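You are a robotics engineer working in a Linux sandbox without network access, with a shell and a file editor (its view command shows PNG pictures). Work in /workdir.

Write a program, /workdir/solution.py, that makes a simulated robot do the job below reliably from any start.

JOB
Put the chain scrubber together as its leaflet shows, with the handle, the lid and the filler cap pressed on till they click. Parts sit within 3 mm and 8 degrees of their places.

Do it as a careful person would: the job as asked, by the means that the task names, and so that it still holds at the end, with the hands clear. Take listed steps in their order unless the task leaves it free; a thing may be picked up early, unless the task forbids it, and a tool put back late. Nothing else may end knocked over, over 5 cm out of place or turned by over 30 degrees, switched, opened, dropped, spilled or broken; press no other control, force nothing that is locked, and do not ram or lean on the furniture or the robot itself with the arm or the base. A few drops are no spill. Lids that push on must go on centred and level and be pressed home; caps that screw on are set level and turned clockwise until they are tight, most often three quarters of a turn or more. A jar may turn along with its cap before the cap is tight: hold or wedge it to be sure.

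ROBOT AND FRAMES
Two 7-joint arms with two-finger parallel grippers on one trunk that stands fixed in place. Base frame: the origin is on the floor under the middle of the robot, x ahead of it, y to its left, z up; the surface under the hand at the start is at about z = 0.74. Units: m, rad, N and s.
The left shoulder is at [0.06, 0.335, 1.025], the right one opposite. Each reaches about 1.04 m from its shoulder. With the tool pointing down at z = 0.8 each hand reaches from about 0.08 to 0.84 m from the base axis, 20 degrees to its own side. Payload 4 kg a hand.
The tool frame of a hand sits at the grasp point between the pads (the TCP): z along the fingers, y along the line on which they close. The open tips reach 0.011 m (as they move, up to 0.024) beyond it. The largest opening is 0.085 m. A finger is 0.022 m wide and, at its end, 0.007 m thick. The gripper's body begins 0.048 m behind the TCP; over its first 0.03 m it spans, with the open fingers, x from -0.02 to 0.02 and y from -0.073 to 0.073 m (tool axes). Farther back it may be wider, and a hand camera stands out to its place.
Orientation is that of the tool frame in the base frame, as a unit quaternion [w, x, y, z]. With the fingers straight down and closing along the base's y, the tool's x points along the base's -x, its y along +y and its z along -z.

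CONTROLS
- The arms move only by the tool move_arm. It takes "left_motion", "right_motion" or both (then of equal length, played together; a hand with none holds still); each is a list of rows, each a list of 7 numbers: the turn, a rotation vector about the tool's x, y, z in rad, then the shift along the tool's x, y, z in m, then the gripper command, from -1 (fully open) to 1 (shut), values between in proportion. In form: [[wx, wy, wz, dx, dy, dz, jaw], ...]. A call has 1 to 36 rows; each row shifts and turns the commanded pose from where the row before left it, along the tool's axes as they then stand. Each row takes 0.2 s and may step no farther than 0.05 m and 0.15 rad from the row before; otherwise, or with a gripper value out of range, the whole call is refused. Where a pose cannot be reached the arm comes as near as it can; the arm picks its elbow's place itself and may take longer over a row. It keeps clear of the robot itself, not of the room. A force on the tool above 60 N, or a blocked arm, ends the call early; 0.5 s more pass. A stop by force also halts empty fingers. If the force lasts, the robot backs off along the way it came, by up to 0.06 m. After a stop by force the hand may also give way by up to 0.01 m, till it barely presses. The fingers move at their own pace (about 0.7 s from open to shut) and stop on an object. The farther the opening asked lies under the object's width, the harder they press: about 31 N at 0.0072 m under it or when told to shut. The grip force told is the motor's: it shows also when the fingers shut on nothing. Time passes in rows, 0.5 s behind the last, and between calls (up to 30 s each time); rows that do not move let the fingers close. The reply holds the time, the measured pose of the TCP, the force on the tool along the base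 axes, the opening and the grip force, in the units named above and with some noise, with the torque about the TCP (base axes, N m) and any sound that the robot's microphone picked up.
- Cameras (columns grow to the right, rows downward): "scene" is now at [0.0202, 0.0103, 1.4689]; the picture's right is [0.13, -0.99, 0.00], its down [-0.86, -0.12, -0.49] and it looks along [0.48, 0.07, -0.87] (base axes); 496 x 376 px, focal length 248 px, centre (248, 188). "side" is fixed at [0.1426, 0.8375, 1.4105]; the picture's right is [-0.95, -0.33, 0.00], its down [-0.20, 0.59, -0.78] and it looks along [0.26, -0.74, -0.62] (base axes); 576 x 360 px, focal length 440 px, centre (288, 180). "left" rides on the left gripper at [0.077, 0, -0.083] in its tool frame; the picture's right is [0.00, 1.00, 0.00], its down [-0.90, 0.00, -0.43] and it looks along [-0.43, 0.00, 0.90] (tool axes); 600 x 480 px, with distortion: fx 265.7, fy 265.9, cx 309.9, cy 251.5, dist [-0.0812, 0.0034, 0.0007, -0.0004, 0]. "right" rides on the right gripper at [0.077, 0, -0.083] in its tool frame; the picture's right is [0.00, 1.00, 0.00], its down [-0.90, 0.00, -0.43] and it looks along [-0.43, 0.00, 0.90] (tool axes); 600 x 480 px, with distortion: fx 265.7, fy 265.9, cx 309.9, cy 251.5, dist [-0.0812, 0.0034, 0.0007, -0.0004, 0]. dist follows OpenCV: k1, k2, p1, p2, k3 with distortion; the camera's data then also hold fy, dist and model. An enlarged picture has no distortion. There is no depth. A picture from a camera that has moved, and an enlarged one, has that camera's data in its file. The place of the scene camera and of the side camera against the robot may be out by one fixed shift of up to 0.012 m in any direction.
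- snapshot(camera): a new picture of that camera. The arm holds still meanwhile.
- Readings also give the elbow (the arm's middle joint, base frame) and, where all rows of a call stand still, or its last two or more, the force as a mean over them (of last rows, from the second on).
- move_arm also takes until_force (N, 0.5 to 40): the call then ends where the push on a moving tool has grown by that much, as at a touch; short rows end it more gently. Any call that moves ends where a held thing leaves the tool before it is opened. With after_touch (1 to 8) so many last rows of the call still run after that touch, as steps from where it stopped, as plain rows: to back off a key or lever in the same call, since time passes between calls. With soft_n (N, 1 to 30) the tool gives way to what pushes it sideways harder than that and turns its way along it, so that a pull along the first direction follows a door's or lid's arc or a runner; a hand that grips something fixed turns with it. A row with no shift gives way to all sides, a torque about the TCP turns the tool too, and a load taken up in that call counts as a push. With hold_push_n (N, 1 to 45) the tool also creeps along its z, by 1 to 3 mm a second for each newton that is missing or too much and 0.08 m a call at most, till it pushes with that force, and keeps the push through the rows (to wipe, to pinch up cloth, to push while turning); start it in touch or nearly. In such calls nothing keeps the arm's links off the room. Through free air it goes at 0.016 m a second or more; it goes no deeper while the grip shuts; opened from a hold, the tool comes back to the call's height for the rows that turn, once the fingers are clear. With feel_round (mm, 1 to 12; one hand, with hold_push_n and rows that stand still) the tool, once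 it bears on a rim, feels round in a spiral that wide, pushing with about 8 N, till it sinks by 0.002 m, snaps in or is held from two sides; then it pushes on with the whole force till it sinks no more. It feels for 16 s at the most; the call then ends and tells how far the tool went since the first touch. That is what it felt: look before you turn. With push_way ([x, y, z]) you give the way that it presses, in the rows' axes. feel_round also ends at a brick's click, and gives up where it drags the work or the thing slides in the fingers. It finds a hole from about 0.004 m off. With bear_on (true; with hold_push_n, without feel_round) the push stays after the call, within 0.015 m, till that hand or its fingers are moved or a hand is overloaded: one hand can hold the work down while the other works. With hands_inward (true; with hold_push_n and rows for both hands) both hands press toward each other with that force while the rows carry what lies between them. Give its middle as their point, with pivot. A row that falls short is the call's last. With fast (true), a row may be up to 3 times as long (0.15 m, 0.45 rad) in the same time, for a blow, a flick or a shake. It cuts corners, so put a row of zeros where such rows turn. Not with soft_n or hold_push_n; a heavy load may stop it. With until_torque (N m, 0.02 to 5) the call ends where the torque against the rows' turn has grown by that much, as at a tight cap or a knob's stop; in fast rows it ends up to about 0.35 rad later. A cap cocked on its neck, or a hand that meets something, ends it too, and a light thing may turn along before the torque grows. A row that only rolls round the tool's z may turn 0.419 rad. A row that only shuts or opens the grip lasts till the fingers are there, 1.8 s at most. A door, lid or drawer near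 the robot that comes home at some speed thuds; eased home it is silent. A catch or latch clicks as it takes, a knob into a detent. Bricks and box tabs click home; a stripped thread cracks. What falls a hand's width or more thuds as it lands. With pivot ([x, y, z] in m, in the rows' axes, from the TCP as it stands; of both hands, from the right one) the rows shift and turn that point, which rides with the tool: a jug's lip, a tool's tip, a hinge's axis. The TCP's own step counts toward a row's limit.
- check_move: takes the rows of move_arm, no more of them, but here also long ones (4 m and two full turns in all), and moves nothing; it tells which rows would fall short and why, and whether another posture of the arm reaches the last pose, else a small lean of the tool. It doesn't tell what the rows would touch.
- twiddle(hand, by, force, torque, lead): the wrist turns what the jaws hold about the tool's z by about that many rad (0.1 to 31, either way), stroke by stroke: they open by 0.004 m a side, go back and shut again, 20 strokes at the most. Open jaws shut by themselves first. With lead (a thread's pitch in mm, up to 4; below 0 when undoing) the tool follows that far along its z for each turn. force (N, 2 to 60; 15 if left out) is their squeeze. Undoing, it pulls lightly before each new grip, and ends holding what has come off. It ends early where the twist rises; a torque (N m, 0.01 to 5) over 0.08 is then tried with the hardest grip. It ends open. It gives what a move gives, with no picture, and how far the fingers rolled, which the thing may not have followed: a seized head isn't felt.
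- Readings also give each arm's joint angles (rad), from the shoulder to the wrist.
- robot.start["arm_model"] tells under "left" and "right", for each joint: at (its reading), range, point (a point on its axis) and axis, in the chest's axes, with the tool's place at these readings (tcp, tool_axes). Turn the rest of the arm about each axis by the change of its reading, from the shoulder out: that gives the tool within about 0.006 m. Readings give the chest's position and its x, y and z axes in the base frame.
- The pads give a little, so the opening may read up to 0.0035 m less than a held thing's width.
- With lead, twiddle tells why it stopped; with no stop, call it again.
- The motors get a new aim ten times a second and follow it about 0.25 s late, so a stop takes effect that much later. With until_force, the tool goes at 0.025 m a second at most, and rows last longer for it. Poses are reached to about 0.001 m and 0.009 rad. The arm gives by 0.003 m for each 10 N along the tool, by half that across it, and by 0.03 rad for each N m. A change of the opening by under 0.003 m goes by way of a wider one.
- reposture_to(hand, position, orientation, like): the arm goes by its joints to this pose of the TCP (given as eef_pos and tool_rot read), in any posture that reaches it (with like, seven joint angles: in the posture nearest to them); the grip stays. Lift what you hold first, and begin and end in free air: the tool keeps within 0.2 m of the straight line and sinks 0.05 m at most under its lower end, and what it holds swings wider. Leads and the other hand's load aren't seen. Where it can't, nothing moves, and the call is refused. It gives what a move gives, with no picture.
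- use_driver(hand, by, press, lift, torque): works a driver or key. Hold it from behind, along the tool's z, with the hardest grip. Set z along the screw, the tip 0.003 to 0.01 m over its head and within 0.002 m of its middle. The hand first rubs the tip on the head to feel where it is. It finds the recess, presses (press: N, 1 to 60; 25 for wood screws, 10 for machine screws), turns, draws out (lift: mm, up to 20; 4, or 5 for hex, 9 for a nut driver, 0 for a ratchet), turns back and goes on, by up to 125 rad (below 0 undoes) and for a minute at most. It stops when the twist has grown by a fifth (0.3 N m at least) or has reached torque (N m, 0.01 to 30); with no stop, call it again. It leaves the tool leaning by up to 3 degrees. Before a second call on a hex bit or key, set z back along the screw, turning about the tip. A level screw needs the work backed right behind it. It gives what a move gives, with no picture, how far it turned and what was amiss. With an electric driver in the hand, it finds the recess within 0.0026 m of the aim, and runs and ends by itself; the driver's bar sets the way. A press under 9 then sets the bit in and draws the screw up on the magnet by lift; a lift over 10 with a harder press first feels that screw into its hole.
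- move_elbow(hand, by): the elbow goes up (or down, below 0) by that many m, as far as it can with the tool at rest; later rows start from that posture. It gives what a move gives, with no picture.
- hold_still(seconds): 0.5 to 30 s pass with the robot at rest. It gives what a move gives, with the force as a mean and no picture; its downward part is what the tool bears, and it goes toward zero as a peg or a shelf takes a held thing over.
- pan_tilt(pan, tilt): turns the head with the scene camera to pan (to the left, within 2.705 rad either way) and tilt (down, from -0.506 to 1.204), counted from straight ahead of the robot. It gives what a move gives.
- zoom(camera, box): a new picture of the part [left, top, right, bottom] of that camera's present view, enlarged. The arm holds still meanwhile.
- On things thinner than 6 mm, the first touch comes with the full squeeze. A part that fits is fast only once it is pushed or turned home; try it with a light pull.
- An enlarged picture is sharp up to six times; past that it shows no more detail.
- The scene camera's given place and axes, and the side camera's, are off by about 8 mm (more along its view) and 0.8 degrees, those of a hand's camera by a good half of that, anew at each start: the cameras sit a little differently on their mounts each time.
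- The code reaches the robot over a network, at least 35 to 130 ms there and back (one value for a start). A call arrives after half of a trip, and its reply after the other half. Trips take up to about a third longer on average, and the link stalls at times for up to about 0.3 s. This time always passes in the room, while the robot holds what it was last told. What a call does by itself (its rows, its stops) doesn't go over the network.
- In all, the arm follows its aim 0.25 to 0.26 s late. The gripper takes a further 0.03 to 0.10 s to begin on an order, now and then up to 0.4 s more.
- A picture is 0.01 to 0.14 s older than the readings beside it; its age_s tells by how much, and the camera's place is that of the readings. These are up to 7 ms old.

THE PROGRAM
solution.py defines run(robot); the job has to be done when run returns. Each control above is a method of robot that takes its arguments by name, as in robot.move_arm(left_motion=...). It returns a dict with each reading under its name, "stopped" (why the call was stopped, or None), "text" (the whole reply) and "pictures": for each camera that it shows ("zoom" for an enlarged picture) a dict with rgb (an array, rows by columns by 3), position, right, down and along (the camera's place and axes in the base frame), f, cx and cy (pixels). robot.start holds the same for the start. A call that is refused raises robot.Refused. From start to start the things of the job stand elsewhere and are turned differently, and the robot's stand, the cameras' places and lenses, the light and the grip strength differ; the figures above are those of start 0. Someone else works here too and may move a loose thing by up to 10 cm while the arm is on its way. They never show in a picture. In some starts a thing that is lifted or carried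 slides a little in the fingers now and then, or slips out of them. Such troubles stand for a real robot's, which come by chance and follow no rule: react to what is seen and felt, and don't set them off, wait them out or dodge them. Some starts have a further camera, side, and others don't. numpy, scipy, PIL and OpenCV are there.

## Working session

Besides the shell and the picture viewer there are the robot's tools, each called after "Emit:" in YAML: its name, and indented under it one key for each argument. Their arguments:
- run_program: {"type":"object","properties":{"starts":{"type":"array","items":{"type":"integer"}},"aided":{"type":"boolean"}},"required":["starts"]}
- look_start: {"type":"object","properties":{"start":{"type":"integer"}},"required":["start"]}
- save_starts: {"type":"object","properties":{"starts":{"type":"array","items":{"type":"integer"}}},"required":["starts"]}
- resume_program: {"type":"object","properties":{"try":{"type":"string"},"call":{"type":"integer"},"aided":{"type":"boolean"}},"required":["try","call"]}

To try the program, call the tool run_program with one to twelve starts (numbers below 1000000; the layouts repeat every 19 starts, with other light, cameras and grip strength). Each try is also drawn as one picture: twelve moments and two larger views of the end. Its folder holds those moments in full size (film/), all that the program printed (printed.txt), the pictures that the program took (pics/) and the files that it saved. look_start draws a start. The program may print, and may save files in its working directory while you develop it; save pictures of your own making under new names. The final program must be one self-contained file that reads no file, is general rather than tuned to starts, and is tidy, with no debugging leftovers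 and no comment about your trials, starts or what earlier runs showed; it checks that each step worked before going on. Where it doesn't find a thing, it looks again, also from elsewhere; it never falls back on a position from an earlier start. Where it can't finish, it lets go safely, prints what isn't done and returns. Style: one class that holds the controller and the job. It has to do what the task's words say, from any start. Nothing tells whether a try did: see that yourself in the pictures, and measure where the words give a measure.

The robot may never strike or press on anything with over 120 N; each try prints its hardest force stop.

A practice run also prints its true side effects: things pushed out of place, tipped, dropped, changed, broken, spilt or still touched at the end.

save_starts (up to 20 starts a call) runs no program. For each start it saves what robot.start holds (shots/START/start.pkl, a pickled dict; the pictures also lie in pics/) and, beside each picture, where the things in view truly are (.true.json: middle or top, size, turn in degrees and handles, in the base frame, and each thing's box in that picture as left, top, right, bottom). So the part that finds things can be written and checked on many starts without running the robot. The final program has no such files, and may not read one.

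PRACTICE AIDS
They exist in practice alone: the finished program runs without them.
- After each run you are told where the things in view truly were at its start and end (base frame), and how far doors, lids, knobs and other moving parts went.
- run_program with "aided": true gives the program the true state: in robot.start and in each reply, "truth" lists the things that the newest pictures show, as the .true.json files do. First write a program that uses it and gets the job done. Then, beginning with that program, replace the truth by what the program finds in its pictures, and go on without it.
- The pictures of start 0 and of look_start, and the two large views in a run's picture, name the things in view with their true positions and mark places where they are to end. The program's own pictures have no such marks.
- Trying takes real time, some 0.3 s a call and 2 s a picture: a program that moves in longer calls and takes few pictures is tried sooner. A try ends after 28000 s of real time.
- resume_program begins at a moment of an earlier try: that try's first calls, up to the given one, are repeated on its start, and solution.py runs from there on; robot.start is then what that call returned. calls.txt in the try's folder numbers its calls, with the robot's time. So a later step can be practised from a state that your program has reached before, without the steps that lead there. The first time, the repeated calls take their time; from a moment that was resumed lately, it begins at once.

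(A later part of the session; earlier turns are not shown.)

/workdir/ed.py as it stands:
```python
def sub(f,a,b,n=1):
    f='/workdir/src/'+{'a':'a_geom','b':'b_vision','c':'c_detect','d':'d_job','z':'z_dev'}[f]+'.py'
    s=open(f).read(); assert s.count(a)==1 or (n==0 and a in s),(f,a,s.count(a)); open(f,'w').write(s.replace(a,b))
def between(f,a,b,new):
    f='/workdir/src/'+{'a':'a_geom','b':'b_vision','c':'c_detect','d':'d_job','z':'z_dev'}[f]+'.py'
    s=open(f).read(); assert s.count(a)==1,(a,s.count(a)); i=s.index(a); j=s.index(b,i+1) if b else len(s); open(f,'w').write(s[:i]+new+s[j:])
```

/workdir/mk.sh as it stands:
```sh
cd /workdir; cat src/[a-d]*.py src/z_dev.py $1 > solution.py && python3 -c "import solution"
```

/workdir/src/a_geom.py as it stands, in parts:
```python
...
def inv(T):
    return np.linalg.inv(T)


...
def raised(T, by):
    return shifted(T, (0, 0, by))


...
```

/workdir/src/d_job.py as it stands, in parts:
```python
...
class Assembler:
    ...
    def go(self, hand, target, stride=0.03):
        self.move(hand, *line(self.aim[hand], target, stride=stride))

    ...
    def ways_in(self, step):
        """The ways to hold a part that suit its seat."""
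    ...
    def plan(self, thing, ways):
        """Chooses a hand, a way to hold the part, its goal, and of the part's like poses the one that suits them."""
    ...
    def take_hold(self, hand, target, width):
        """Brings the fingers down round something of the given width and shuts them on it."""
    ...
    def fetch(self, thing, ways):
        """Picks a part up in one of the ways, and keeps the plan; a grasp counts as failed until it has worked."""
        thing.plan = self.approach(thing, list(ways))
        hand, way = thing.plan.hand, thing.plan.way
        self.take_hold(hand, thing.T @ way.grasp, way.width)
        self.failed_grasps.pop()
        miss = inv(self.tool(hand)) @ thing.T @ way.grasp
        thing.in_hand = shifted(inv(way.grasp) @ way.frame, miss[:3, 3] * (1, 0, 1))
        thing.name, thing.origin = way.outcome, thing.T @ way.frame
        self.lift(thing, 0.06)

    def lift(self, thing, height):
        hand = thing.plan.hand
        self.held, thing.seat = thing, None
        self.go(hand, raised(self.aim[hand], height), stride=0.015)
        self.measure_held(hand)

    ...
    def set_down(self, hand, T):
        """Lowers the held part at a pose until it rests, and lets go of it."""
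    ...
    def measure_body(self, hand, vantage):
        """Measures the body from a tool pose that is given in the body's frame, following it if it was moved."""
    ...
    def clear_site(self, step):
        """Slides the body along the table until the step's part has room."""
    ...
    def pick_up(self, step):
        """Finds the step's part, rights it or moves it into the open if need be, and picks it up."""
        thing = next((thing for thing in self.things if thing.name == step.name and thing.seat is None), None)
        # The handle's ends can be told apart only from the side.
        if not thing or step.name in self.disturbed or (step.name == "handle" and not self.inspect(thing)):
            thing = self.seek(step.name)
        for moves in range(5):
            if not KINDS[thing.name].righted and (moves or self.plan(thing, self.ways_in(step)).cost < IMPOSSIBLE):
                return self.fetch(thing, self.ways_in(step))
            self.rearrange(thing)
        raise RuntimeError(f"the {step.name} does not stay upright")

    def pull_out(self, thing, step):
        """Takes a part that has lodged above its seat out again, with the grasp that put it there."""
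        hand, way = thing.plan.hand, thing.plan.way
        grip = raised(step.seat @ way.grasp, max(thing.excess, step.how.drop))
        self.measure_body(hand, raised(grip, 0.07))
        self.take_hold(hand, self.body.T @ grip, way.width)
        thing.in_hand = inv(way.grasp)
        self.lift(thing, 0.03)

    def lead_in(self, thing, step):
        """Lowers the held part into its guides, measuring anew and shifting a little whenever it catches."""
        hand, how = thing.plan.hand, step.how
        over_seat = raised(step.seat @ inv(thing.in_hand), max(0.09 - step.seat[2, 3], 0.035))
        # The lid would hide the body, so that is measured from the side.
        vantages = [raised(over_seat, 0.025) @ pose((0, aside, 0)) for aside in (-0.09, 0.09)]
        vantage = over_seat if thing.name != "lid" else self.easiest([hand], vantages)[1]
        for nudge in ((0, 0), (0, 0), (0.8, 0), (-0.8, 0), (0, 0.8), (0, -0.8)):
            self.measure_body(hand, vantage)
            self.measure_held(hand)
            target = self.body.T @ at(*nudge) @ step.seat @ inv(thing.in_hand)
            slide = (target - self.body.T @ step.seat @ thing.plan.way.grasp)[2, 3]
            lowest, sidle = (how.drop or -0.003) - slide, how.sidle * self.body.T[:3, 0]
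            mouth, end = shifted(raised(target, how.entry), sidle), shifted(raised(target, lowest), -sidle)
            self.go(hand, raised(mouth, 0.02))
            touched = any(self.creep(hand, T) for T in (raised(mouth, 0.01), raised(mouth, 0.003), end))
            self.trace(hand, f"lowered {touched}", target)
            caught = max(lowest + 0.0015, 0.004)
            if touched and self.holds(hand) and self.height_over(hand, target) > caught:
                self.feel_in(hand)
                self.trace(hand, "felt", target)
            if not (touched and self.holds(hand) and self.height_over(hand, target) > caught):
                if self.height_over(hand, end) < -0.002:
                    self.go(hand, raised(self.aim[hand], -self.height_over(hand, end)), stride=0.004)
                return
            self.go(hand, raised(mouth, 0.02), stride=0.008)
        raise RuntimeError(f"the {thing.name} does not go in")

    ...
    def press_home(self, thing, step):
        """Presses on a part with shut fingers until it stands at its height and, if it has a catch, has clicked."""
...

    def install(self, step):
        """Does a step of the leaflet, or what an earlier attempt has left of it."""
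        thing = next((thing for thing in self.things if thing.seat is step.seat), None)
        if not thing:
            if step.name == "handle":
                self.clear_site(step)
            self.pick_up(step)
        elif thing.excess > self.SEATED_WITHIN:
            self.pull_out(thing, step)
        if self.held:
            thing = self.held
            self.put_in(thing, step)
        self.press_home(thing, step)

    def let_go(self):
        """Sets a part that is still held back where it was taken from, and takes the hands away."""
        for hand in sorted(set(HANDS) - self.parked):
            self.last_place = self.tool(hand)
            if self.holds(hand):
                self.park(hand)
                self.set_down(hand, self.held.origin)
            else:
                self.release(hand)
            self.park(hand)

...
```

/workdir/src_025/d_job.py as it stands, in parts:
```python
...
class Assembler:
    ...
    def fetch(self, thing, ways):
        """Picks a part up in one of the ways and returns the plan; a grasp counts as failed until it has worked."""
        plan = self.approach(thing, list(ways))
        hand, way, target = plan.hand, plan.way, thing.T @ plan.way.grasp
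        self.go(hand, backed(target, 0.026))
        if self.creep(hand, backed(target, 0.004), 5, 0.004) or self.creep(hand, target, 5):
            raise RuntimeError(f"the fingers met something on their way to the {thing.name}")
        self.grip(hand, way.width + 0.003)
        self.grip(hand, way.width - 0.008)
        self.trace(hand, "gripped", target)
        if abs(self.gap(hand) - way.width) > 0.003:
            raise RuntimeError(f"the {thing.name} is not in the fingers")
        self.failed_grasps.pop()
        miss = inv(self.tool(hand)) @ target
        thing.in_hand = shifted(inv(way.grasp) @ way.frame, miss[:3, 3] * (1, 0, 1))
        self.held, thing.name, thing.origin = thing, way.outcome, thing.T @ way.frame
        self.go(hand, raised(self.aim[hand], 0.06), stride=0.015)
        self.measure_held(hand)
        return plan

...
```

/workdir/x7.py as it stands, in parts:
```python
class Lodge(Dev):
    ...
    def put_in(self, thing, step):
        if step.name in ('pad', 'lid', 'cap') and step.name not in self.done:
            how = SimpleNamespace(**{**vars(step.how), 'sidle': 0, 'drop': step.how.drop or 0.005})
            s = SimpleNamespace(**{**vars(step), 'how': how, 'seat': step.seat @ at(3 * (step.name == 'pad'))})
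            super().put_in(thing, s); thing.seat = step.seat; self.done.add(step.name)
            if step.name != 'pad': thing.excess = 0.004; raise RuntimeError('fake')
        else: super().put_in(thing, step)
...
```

Emit:
run_program:
  starts: [114,127,129,130]
  aided: true

```text
start 114: the program ran to its end; ended at 346 s after 220 calls; force stops 0; side effects: none; picture: runs/027_start114/film.png
truly, at the start (base frame, m): scrubber body middle [0.356, 0.031, 0.766], turned 180.0 degrees; brush wheel middle [0.436, 0.357, 0.765], turned -94.0 degrees; brush wheel middle [0.431, 0.29, 0.765], turned -94.0 degrees; guide roller middle [0.428, 0.232, 0.765], turned -94.0 degrees; side brush middle [0.402, 0.467, 0.75], turned 173.0 degrees; side brush middle [0.445, 0.107, 0.75], turned -120.0 degrees; wiper pad middle [0.397, 0.175, 0.754], turned 22.0 degrees; swarf magnet middle [0.322, 0.39, 0.751], turned -164.0 degrees; scrubber handle middle [0.321, -0.236, 0.76], turned -143.0 degrees; scrubber lid middle [0.383, -0.108, 0.751], turned 27.0 degrees; filler cap middle [0.447, 0.151, 0.748], turned 0.0 degrees; brush stand middle [0.432, 0.298, 0.754], turned -94.0 degrees; leaflet middle [0.597, 0.118, 0.873], turned -89.0 degrees; scrap tray middle [0.383, 0.565, 0.754], turned -90.0 degrees
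truly, at the end (base frame, m): scrubber body middle [0.356, 0.031, 0.766], turned -180.0 degrees; brush wheel middle [0.436, 0.357, 0.765], turned -94.0 degrees; brush wheel middle [0.431, 0.29, 0.765], turned -94.0 degrees; guide roller middle [0.428, 0.232, 0.765], turned -94.0 degrees; side brush middle [0.402, 0.467, 0.75], turned 173.0 degrees; side brush middle [0.445, 0.107, 0.75], turned -120.0 degrees; wiper pad middle [0.415, 0.035, 0.787], turned 0.0 degrees; swarf magnet middle [0.322, 0.39, 0.751], turned -164.0 degrees; scrubber handle middle [0.321, -0.236, 0.76], turned -143.0 degrees; scrubber lid middle [0.383, -0.108, 0.751], turned 27.0 degrees; filler cap middle [0.447, 0.151, 0.748], turned 0.0 degrees; scrap tray middle [0.383, 0.565, 0.754], turned -90.0 degrees; new gear middle [0.433, 0.655, 0.746], turned -90.0 degrees; leaflet middle [0.594, 0.77, 0.873], turned -90.0 degrees; brush stand middle [0.432, 0.298, 0.754], turned -94.0 degrees
81 Trouble: the pad does not go home.
115 Trouble: the pad does not go home.
149 Trouble: the pad does not go home.
183 Trouble: the pad does not go home.
217 Trouble: the pad does not go home.
220 Not done: pad, brush, brush, wheel, wheel, roller, magnet, handle, lid, cap.

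start 127: the program ran to its end; ended at 307 s after 196 calls; force stops 0; side effects: none; picture: runs/027_start127/film.png
truly, at the start (base frame, m): scrubber body middle [0.427, 0.116, 0.766], turned -99.0 degrees; brush wheel middle [0.444, 0.354, 0.765], turned -92.0 degrees; brush wheel middle [0.443, 0.286, 0.765], turned -92.0 degrees; guide roller middle [0.441, 0.228, 0.765], turned -92.0 degrees; side brush middle [0.572, 0.378, 0.75], turned 174.0 degrees; side brush middle [0.341, 0.054, 0.75], turned -115.0 degrees; wiper pad middle [0.418, 0.414, 0.754], turned 13.0 degrees; swarf magnet middle [0.344, 0.375, 0.751], turned 42.0 degrees; scrubber handle middle [0.419, -0.251, 0.76], turned -94.0 degrees; scrubber lid middle [0.412, -0.086, 0.751], turned -47.0 degrees; filler cap middle [0.337, -0.2, 0.748], turned -43.0 degrees; leaflet middle [0.596, 0.099, 0.873], turned -90.0 degrees; brush stand middle [0.443, 0.295, 0.754], turned -92.0 degrees; scrap tray middle [0.383, 0.565, 0.754], turned -90.0 degrees; new gear middle [0.433, 0.655, 0.746], turned -90.0 degrees
truly, at the end (base frame, m): scrubber body middle [0.427, 0.119, 0.766], turned -97.0 degrees; brush wheel middle [0.444, 0.354, 0.765], turned -92.0 degrees; brush wheel middle [0.443, 0.286, 0.765], turned -92.0 degrees; guide roller middle [0.441, 0.228, 0.765], turned -92.0 degrees; side brush middle [0.572, 0.378, 0.75], turned 174.0 degrees; side brush middle [0.341, 0.054, 0.75], turned -115.0 degrees; wiper pad middle [0.431, 0.177, 0.787], turned -97.0 degrees; swarf magnet middle [0.344, 0.375, 0.751], turned 42.0 degrees; scrubber handle middle [0.419, -0.251, 0.76], turned -94.0 degrees; scrubber lid middle [0.412, -0.086, 0.751], turned -47.0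 degrees; filler cap middle [0.337, -0.2, 0.748], turned -43.0 degrees; scrap tray middle [0.383, 0.565, 0.754], turned -90.0 degrees; new gear middle [0.433, 0.655, 0.746], turned -90.0 degrees; leaflet middle [0.593, 0.77, 0.873], turned -90.0 degrees
80 Trouble: the pad does not go home.
114 Trouble: the pad does not go home.
149 Trouble: the pad does not go home.
159 Trouble: the fingers have not shut on the part.
193 Trouble: the pad does not go home.
196 Not done: pad, brush, brush, wheel, wheel, roller, magnet, handle, lid, cap.

start 129: the program ran to its end; ended at 338 s after 220 calls; force stops 0; side effects: none; picture: runs/027_start129/film.png
truly, at the start (base frame, m): scrubber body middle [0.36, 0.103, 0.766], turned 65.0 degrees; brush wheel middle [0.442, 0.376, 0.765], turned -87.0 degrees; brush wheel middle [0.446, 0.308, 0.765], turned -87.0 degrees; guide roller middle [0.449, 0.25, 0.765], turned -87.0 degrees; side brush middle [0.337, 0.314, 0.75], turned 44.0 degrees; side brush middle [0.342, 0.477, 0.75], turned -22.0 degrees; wiper pad middle [0.374, 0.371, 0.754], turned -61.0 degrees; swarf magnet middle [0.389, 0.424, 0.751], turned 4.0 degrees; scrubber handle middle [0.306, -0.136, 0.76], turned -177.0 degrees; scrubber lid middle [0.443, -0.097, 0.751], turned -76.0 degrees; filler cap middle [0.351, -0.04, 0.748], turned -68.0 degrees; leaflet middle [0.6, 0.055, 0.873], turned -90.0 degrees; brush stand middle [0.445, 0.316, 0.754], turned -87.0 degrees; scrap tray middle [0.383, 0.565, 0.754], turned -90.0 degrees; new gear middle [0.433, 0.655, 0.746], turned -90.0 degrees; leaflet middle [0.593, 0.77, 0.873], turned -90.0 degrees
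truly, at the end (base frame, m): scrubber body middle [0.358, 0.104, 0.766], turned 64.0 degrees; brush wheel middle [0.442, 0.376, 0.765], turned -87.0 degrees; brush wheel middle [0.446, 0.308, 0.765], turned -87.0 degrees; guide roller middle [0.449, 0.25, 0.765], turned -87.0 degrees; side brush middle [0.337, 0.314, 0.75], turned 44.0 degrees; side brush middle [0.342, 0.477, 0.75], turned -22.0 degrees; wiper pad middle [0.334, 0.05, 0.787], turned -116.0 degrees; swarf magnet middle [0.389, 0.424, 0.751], turned 4.0 degrees; scrubber handle middle [0.306, -0.136, 0.76], turned -177.0 degrees; scrubber lid middle [0.443, -0.097, 0.751], turned -76.0 degrees; filler cap middle [0.351, -0.04, 0.748], turned -68.0 degrees; scrap tray middle [0.383, 0.565, 0.754], turned -90.0 degrees; new gear middle [0.433, 0.655, 0.746], turned -90.0 degrees; leaflet middle [0.593, 0.77, 0.873], turned -90.0 degrees; brush stand middle [0.445, 0.316, 0.754], turned -87.0 degrees
81 Trouble: the pad does not go home.
115 Trouble: the pad does not go home.
149 Trouble: the pad does not go home.
183 Trouble: the pad does not go home.
217 Trouble: the pad does not go home.
220 Not done: pad, brush, brush, wheel, wheel, roller, magnet, handle, lid, cap.

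start 130: the program ran to its end; ended at 250 s after 146 calls; force stops 0; side effects: none; picture: runs/027_start130/film.png
truly, at the start (base frame, m): scrubber body middle [0.403, -0.039, 0.766], turned 169.0 degrees; brush wheel middle [0.488, 0.317, 0.765], turned -90.0 degrees; brush wheel middle [0.488, 0.249, 0.765], turned -90.0 degrees; guide roller middle [0.488, 0.191, 0.765], turned -90.0 degrees; side brush middle [0.426, 0.069, 0.75], turned 85.0 degrees; side brush middle [0.34, 0.411, 0.75], turned 42.0 degrees; wiper pad middle [0.592, 0.344, 0.754], turned -98.0 degrees; swarf magnet middle [0.443, 0.371, 0.751], turned -64.0 degrees; scrubber handle middle [0.644, -0.261, 0.76], turned 142.0 degrees; scrubber lid middle [0.426, -0.257, 0.751], turned 162.0 degrees; filler cap middle [0.498, 0.088, 0.748], turned 154.0 degrees; leaflet middle [0.636, 0.059, 0.873], turned -87.0 degrees; brush stand middle [0.488, 0.257, 0.754], turned -90.0 degrees
truly, at the end (base frame, m): scrubber body middle [0.413, -0.044, 0.766], turned 170.0 degrees; brush wheel middle [0.488, 0.317, 0.765], turned -90.0 degrees; brush wheel middle [0.488, 0.249, 0.765], turned -90.0 degrees; guide roller middle [0.488, 0.191, 0.765], turned -90.0 degrees; side brush middle [0.426, 0.069, 0.75], turned 85.0 degrees; side brush middle [0.34, 0.411, 0.75], turned 42.0 degrees; wiper pad middle [0.469, -0.053, 0.788], turned 170.0 degrees; swarf magnet middle [0.443, 0.371, 0.751], turned -64.0 degrees; scrubber handle middle [0.644, -0.261, 0.76], turned 142.0 degrees; scrubber lid middle [0.426, -0.257, 0.751], turned 162.0 degrees; filler cap middle [0.498, 0.088, 0.748], turned 154.0 degrees; new gear middle [0.483, 0.605, 0.746], turned -90.0 degrees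; scrap tray middle [0.433, 0.515, 0.754], turned -90.0 degrees; leaflet middle [0.643, 0.72, 0.873], turned -90.0 degrees
79 Trouble: the pad does not go home.
113 Trouble: the pad does not go home.
123 Trouble: the fingers have not shut on the part.
133 Trouble: the fingers have not shut on the part.
143 Trouble: the fingers have not shut on the part.
146 Not done: pad, brush, brush, wheel, wheel, roller, magnet, handle, lid, cap.
```

```bash
cd /workdir; awk '$1>55 && $1<116' runs/027_start114/trace.txt | cut -c1-150; awk '$1>80 && $1<124' runs/027_start130/trace.txt | cut -c1-150 | grep -v "measure body"
```

```text
57   gripped d [-0.1  0.7  0.5] F [-0.5, 0.0, 3.0] gap 0.0208 q3,6,7 [-0.393, 0.497, 0.283] (0.75) t 104.3
59 held pad q1.00 d[ 0.3  0.2 -0.2] | [-0.2  0.7 -0.1] 0.1 tilt 0
61 measure body q0.96 d[0.1 0.2 0. ] | [-0.4  0.6  0. ] 0.2 tilt 0
62 held pad q1.00 d[-0.   0.1 -0.1] | [0.5 0.8 0. ] 0.1 tilt 0
66   lowered False d [ 0.3 -0.  14.8] F [-0.8, -1.1, -0.3] gap 0.0208 q3,6,7 [-0.562, 0.812, 0.431] (0.87) t 115.5
70 measure body q0.90 d[-0.2 -0.1  0. ] | [-0.7  0.5  0. ] 0.2 tilt 0
73   pressed pad False d [ 0.8  0.2 12.2] F [-0.5, 0.5, 0.7] gap 0.0 q3,6,7 [-0.562, 0.831, 0.445] (0.86) t 125.4
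76 measure body q0.93 d[ 0.4 -0.4  0. ] | [-0.2  0.1  0. ] 0.2 tilt 0
80   pressed pad False d [-0.1 -0.6 12.4] F [-0.6, -0.3, 1.3] gap 0.0 q3,6,7 [-0.557, 0.829, 0.454] (0.87) t 135.5
81 Trouble: the pad does not go home.
86 measure body q0.92 d[0.  0.2 0. ] | [-0.2  0.3  0. ] 0.1 tilt 0
91   gripped d [-0.9  0.1  0.5] F [0.5, 0.5, 0.7] gap 0.0233 q3,6,7 [-0.538, 0.81, 0.447] (0.86) t 156.3
93 held pad q0.38 d[ 0.5  0.1 -4.7] | [ 4.5  0.3 -0. ] 0.4 tilt 23
95 measure body q0.95 d[-0.4  0.1  0. ] | [0.4 0.4 0. ] 0.1 tilt 0
96 held pad q0.42 d[ 0.2  0.1 -5.6] | [ 4.1 -0.  -0.7] 0.4 tilt 23
100   lowered False d [ 0.8 -0.1 16.6] F [0.6, -0.8, 0.8] gap 0.0233 q3,6,7 [-0.534, 0.812, 0.452] (0.86) t 166.0
104 measure body q0.92 d[ 0.  -0.3  0. ] | [0.4 0.1 0. ] 0.1 tilt 0
107   pressed pad False d [ 0.6 -0.1 12.1] F [0.5, -0.4, 1.1] gap 0.0002 q3,6,7 [-0.557, 0.834, 0.45] (0.86) t 175.8
110 measure body q0.91 d[-0.3  0.   0. ] | [0.1 0.1 0. ] 0.1 tilt 0
114   pressed pad False d [ 1.2 -0.7 11.9] F [0.5, 0.5, 0.6] gap 0.0 q3,6,7 [-0.55, 0.833, 0.459] (0.87) t 185.9
115 Trouble: the pad does not go home.
89   gripped d [-0.1  0.8  0.4] F [-0.2, 0.5, 0.7] gap 0.0231 q3,6,7 [-0.614, 1.021, 0.592] (0.99) t 151.7
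91 held pad q0.42 d[ 0.1 -0.  -6.2] | [ 4.  -0.4 -1.5] -0.3 tilt 24
94 held pad q0.36 d[ 0.1 -0.  -6.3] | [ 3.7  0.3 -1.5] -0.3 tilt 24
98   lowered False d [ 2.3  0.8 16.2] F [0.5, -0.3, 0.6] gap 0.0231 q3,6,7 [-0.607, 1.016, 0.6] (1.00) t 161.1
105   pressed pad False d [ 0.5 -0.7 12.4] F [0.0, 1.0, 0.6] gap 0.0002 q3,6,7 [-0.623, 1.04, 0.599] (0.99) t 170.7
112   pressed pad False d [ 0.1  0.4 12.3] F [0.3, 0.4, 1.2] gap 0.0 q3,6,7 [-0.607, 1.023, 0.6] (0.99) t 180.8
113 Trouble: the pad does not go home.
123   gripped d [ 0.8 -1.1  4.2] F [-0.3, -1.0, 5.2] gap 0.0145 q3,6,7 [-0.593, 1.018, 0.611] (0.99) t 201.4
123 Trouble: the fingers have not shut on the part.
```

```bash
cd /workdir; python3 - <<'EOF'
exec(open('ed.py').read())
between('d','    def pull_out(','    def lead_in(','''    def take_out(self, thing, step):
        """Puts a part that has lodged above its seat back on the table, with the grasp that brought it."""
        hand, way = thing.plan.hand, thing.plan.way
        grip = raised(step.seat @ way.grasp, max(thing.excess, step.how.drop))
        self.measure_body(hand, raised(grip, 0.07))
        self.take_hold(hand, self.body.T @ grip, way.width + 0.002)
        self.held, thing.seat, thing.in_hand = thing, None, inv(way.grasp)
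        self.go(hand, raised(self.aim[hand], 0.04), stride=0.008)
        self.set_down(hand, thing.origin)

''')
sub('d','''        thing.name, thing.origin = way.outcome, thing.T @ way.frame
        self.lift(thing, 0.06)

    def lift(self, thing, height):
        hand = thing.plan.hand
        self.held, thing.seat = thing, None
        self.go(hand, raised(self.aim[hand], height), stride=0.015)
''','''        self.held, thing.name, thing.origin = thing, way.outcome, thing.T @ way.frame
        self.go(hand, raised(self.aim[hand], 0.06), stride=0.015)
''')
sub('d','''                return self.fetch(thing, self.ways_in(step))
''','''                self.fetch(thing, self.ways_in(step))
                return thing
''')
sub('d','if need be, and picks it up."""','if need be, picks it up and returns it."""')
between('d','    def install(','    def let_go(','''    def install(self, step):
        """Does a step of the leaflet, or what an earlier attempt has left of it."""
        thing = next((thing for thing in self.things if thing.seat is step.seat), None)
        if thing and thing.excess > self.SEATED_WITHIN:
            self.take_out(thing, step)
        if not thing or thing.seat is None:
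            if step.name == "handle":
                self.clear_site(step)
            thing = self.pick_up(step)
            self.put_in(thing, step)
        self.press_home(thing, step)

''')
EOF
sh mk.sh x7.py
```

```text
(no output)
```

Emit:
run_program:
  starts: [114,127,129]
  aided: true

```text
start 114: the program ran to its end; ended at 806 s after 508 calls; force stops 0; side effects: none; picture: runs/028_start114/film.png
truly, at the start (base frame, m): scrubber body middle [0.356, 0.031, 0.766], turned 180.0 degrees; brush wheel middle [0.436, 0.357, 0.765], turned -94.0 degrees; brush wheel middle [0.431, 0.29, 0.765], turned -94.0 degrees; guide roller middle [0.428, 0.232, 0.765], turned -94.0 degrees; side brush middle [0.402, 0.467, 0.75], turned 173.0 degrees; side brush middle [0.445, 0.107, 0.75], turned -120.0 degrees; wiper pad middle [0.397, 0.175, 0.754], turned 22.0 degrees; swarf magnet middle [0.322, 0.39, 0.751], turned -164.0 degrees; scrubber handle middle [0.321, -0.236, 0.76], turned -143.0 degrees; scrubber lid middle [0.383, -0.108, 0.751], turned 27.0 degrees; filler cap middle [0.447, 0.151, 0.748], turned 0.0 degrees; brush stand middle [0.432, 0.298, 0.754], turned -94.0 degrees; leaflet middle [0.597, 0.118, 0.873], turned -89.0 degrees; scrap tray middle [0.383, 0.565, 0.754], turned -90.0 degrees
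truly, at the end (base frame, m): scrubber body middle [0.359, -0.007, 0.766], turned -156.0 degrees; brush wheel middle [0.326, -0.018, 0.771], turned -157.0 degrees; brush wheel middle [0.36, -0.004, 0.771], turned -156.0 degrees; guide roller middle [0.3, -0.03, 0.778], turned -156.0 degrees; side brush middle [0.386, 0.018, 0.776], turned 136.0 degrees; side brush middle [0.394, 0.0, 0.776], turned -111.0 degrees; wiper pad middle [0.413, 0.021, 0.776], turned 24.0 degrees; swarf magnet middle [0.371, -0.034, 0.755], turned -156.0 degrees; scrubber handle middle [0.327, 0.065, 0.773], turned -156.0 degrees; scrubber lid middle [0.358, -0.005, 0.798], turned 24.0 degrees; filler cap middle [0.358, -0.005, 0.812], turned -40.0 degrees; scrap tray middle [0.383, 0.565, 0.754], turned -90.0 degrees; new gear middle [0.433, 0.655, 0.746], turned -90.0 degrees; leaflet middle [0.594, 0.77, 0.873], turned -90.0 degrees; brush stand middle [0.431, 0.298, 0.754], turned -94.0 degrees
81 Trouble: the pad does not go home.
300 rearr body (array([  0., -40.]), np.float64(0.4))
312 rearr body None
367 Trouble: fake.
445 Trouble: fake.

start 127: the program ran to its end; ended at 706 s after 423 calls; force stops 0; side effects: none; picture: runs/028_start127/film.png
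truly, at the start (base frame, m): scrubber body middle [0.427, 0.116, 0.766], turned -99.0 degrees; brush wheel middle [0.444, 0.354, 0.765], turned -92.0 degrees; brush wheel middle [0.443, 0.286, 0.765], turned -92.0 degrees; guide roller middle [0.441, 0.228, 0.765], turned -92.0 degrees; side brush middle [0.572, 0.378, 0.75], turned 174.0 degrees; side brush middle [0.341, 0.054, 0.75], turned -115.0 degrees; wiper pad middle [0.418, 0.414, 0.754], turned 13.0 degrees; swarf magnet middle [0.344, 0.375, 0.751], turned 42.0 degrees; scrubber handle middle [0.419, -0.251, 0.76], turned -94.0 degrees; scrubber lid middle [0.412, -0.086, 0.751], turned -47.0 degrees; filler cap middle [0.337, -0.2, 0.748], turned -43.0 degrees; leaflet middle [0.596, 0.099, 0.873], turned -90.0 degrees; brush stand middle [0.443, 0.295, 0.754], turned -92.0 degrees; scrap tray middle [0.383, 0.565, 0.754], turned -90.0 degrees; new gear middle [0.433, 0.655, 0.746], turned -90.0 degrees
truly, at the end (base frame, m): scrubber body middle [0.424, 0.059, 0.766], turned -77.0 degrees; brush wheel middle [0.43, 0.025, 0.771], turned -77.0 degrees; brush wheel middle [0.421, 0.062, 0.771], turned -77.0 degrees; guide roller middle [0.437, -0.002, 0.778], turned 103.0 degrees; side brush middle [0.424, 0.095, 0.776], turned 156.0 degrees; side brush middle [0.405, 0.09, 0.776], turned -63.0 degrees; wiper pad middle [0.409, 0.118, 0.776], turned -77.0 degrees; swarf magnet middle [0.454, 0.066, 0.755], turned 104.0 degrees; scrubber handle middle [0.348, 0.041, 0.773], turned -77.0 degrees; scrubber lid middle [0.422, 0.059, 0.799], turned -77.0 degrees; filler cap middle [0.337, -0.2, 0.748], turned -43.0 degrees; scrap tray middle [0.383, 0.565, 0.754], turned -90.0 degrees; new gear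 middle [0.433, 0.655, 0.746], turned -90.0 degrees; leaflet middle [0.593, 0.77, 0.873], turned -90.0 degrees
80 Trouble: the pad does not go home.
302 rearr body (array([  0., -60.]), np.float64(0.4))
314 rearr body None
369 Trouble: fake.
380 Trouble: the right hand did not arrive (stopped in row 7 (right hand): the held thing left the t
420 Giving up: the lid is nowhere to be seen.
423 Not done: lid, cap.

start 129: the program ran to its end; ended at 817 s after 509 calls; force stops 0; side effects: none; picture: runs/028_start129/film.png
truly, at the start (base frame, m): scrubber body middle [0.36, 0.103, 0.766], turned 65.0 degrees; brush wheel middle [0.442, 0.376, 0.765], turned -87.0 degrees; brush wheel middle [0.446, 0.308, 0.765], turned -87.0 degrees; guide roller middle [0.449, 0.25, 0.765], turned -87.0 degrees; side brush middle [0.337, 0.314, 0.75], turned 44.0 degrees; side brush middle [0.342, 0.477, 0.75], turned -22.0 degrees; wiper pad middle [0.374, 0.371, 0.754], turned -61.0 degrees; swarf magnet middle [0.389, 0.424, 0.751], turned 4.0 degrees; scrubber handle middle [0.306, -0.136, 0.76], turned -177.0 degrees; scrubber lid middle [0.443, -0.097, 0.751], turned -76.0 degrees; filler cap middle [0.351, -0.04, 0.748], turned -68.0 degrees; leaflet middle [0.6, 0.055, 0.873], turned -90.0 degrees; brush stand middle [0.445, 0.316, 0.754], turned -87.0 degrees; scrap tray middle [0.383, 0.565, 0.754], turned -90.0 degrees; new gear middle [0.433, 0.655, 0.746], turned -90.0 degrees; leaflet middle [0.593, 0.77, 0.873], turned -90.0 degrees
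truly, at the end (base frame, m): scrubber body middle [0.34, 0.142, 0.766], turned 88.0 degrees; brush wheel middle [0.344, 0.177, 0.771], turned -92.0 degrees; brush wheel middle [0.342, 0.139, 0.771], turned -92.0 degrees; guide roller middle [0.344, 0.204, 0.778], turned -93.0 degrees; side brush middle [0.351, 0.106, 0.776], turned 50.0 degrees; side brush middle [0.331, 0.107, 0.776], turned -44.0 degrees; wiper pad middle [0.34, 0.082, 0.776], turned -93.0 degrees; swarf magnet middle [0.309, 0.143, 0.755], turned 87.0 degrees; scrubber handle middle [0.418, 0.139, 0.773], turned 88.0 degrees; scrubber lid middle [0.342, 0.142, 0.798], turned -92.0 degrees; filler cap middle [0.342, 0.142, 0.812], turned -39.0 degrees; scrap tray middle [0.383, 0.565, 0.754], turned -90.0 degrees; new gear middle [0.433, 0.655, 0.746], turned -90.0 degrees; leaflet middle [0.593, 0.77, 0.873], turned -90.0 degrees; brush stand middle [0.448, 0.317, 0.754], turned -87.0 degrees
81 Trouble: the pad does not go home.
301 rearr body (array([-20.,  40.]), np.float64(0.4))
313 rearr body None
369 Trouble: fake.
448 Trouble: fake.
```

```bash
cd /workdir; python3 - <<'EOF'
exec(open('ed.py').read())
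between('d','    def take_out(','    def lead_in(','''    def take_out(self, thing, step):
        """Puts a part that has lodged above its seat back on the table, with the grasp that brought it."""
        hand, way = thing.plan.hand, thing.plan.way
        grip = raised(step.seat @ way.grasp, max(thing.excess, step.how.drop))
        thing.in_hand, thing.excess = inv(way.grasp), 0
        self.measure_body(hand, raised(grip, 0.07))
        self.take_hold(hand, self.body.T @ grip, way.width + 0.002)
        self.go(hand, raised(self.aim[hand], 0.04), stride=0.008)
        self.held, thing.seat = thing, None
        self.set_down(hand, thing.origin)

''')
EOF
sh mk.sh; cp -r src src_029
```

```text
(no output)
```

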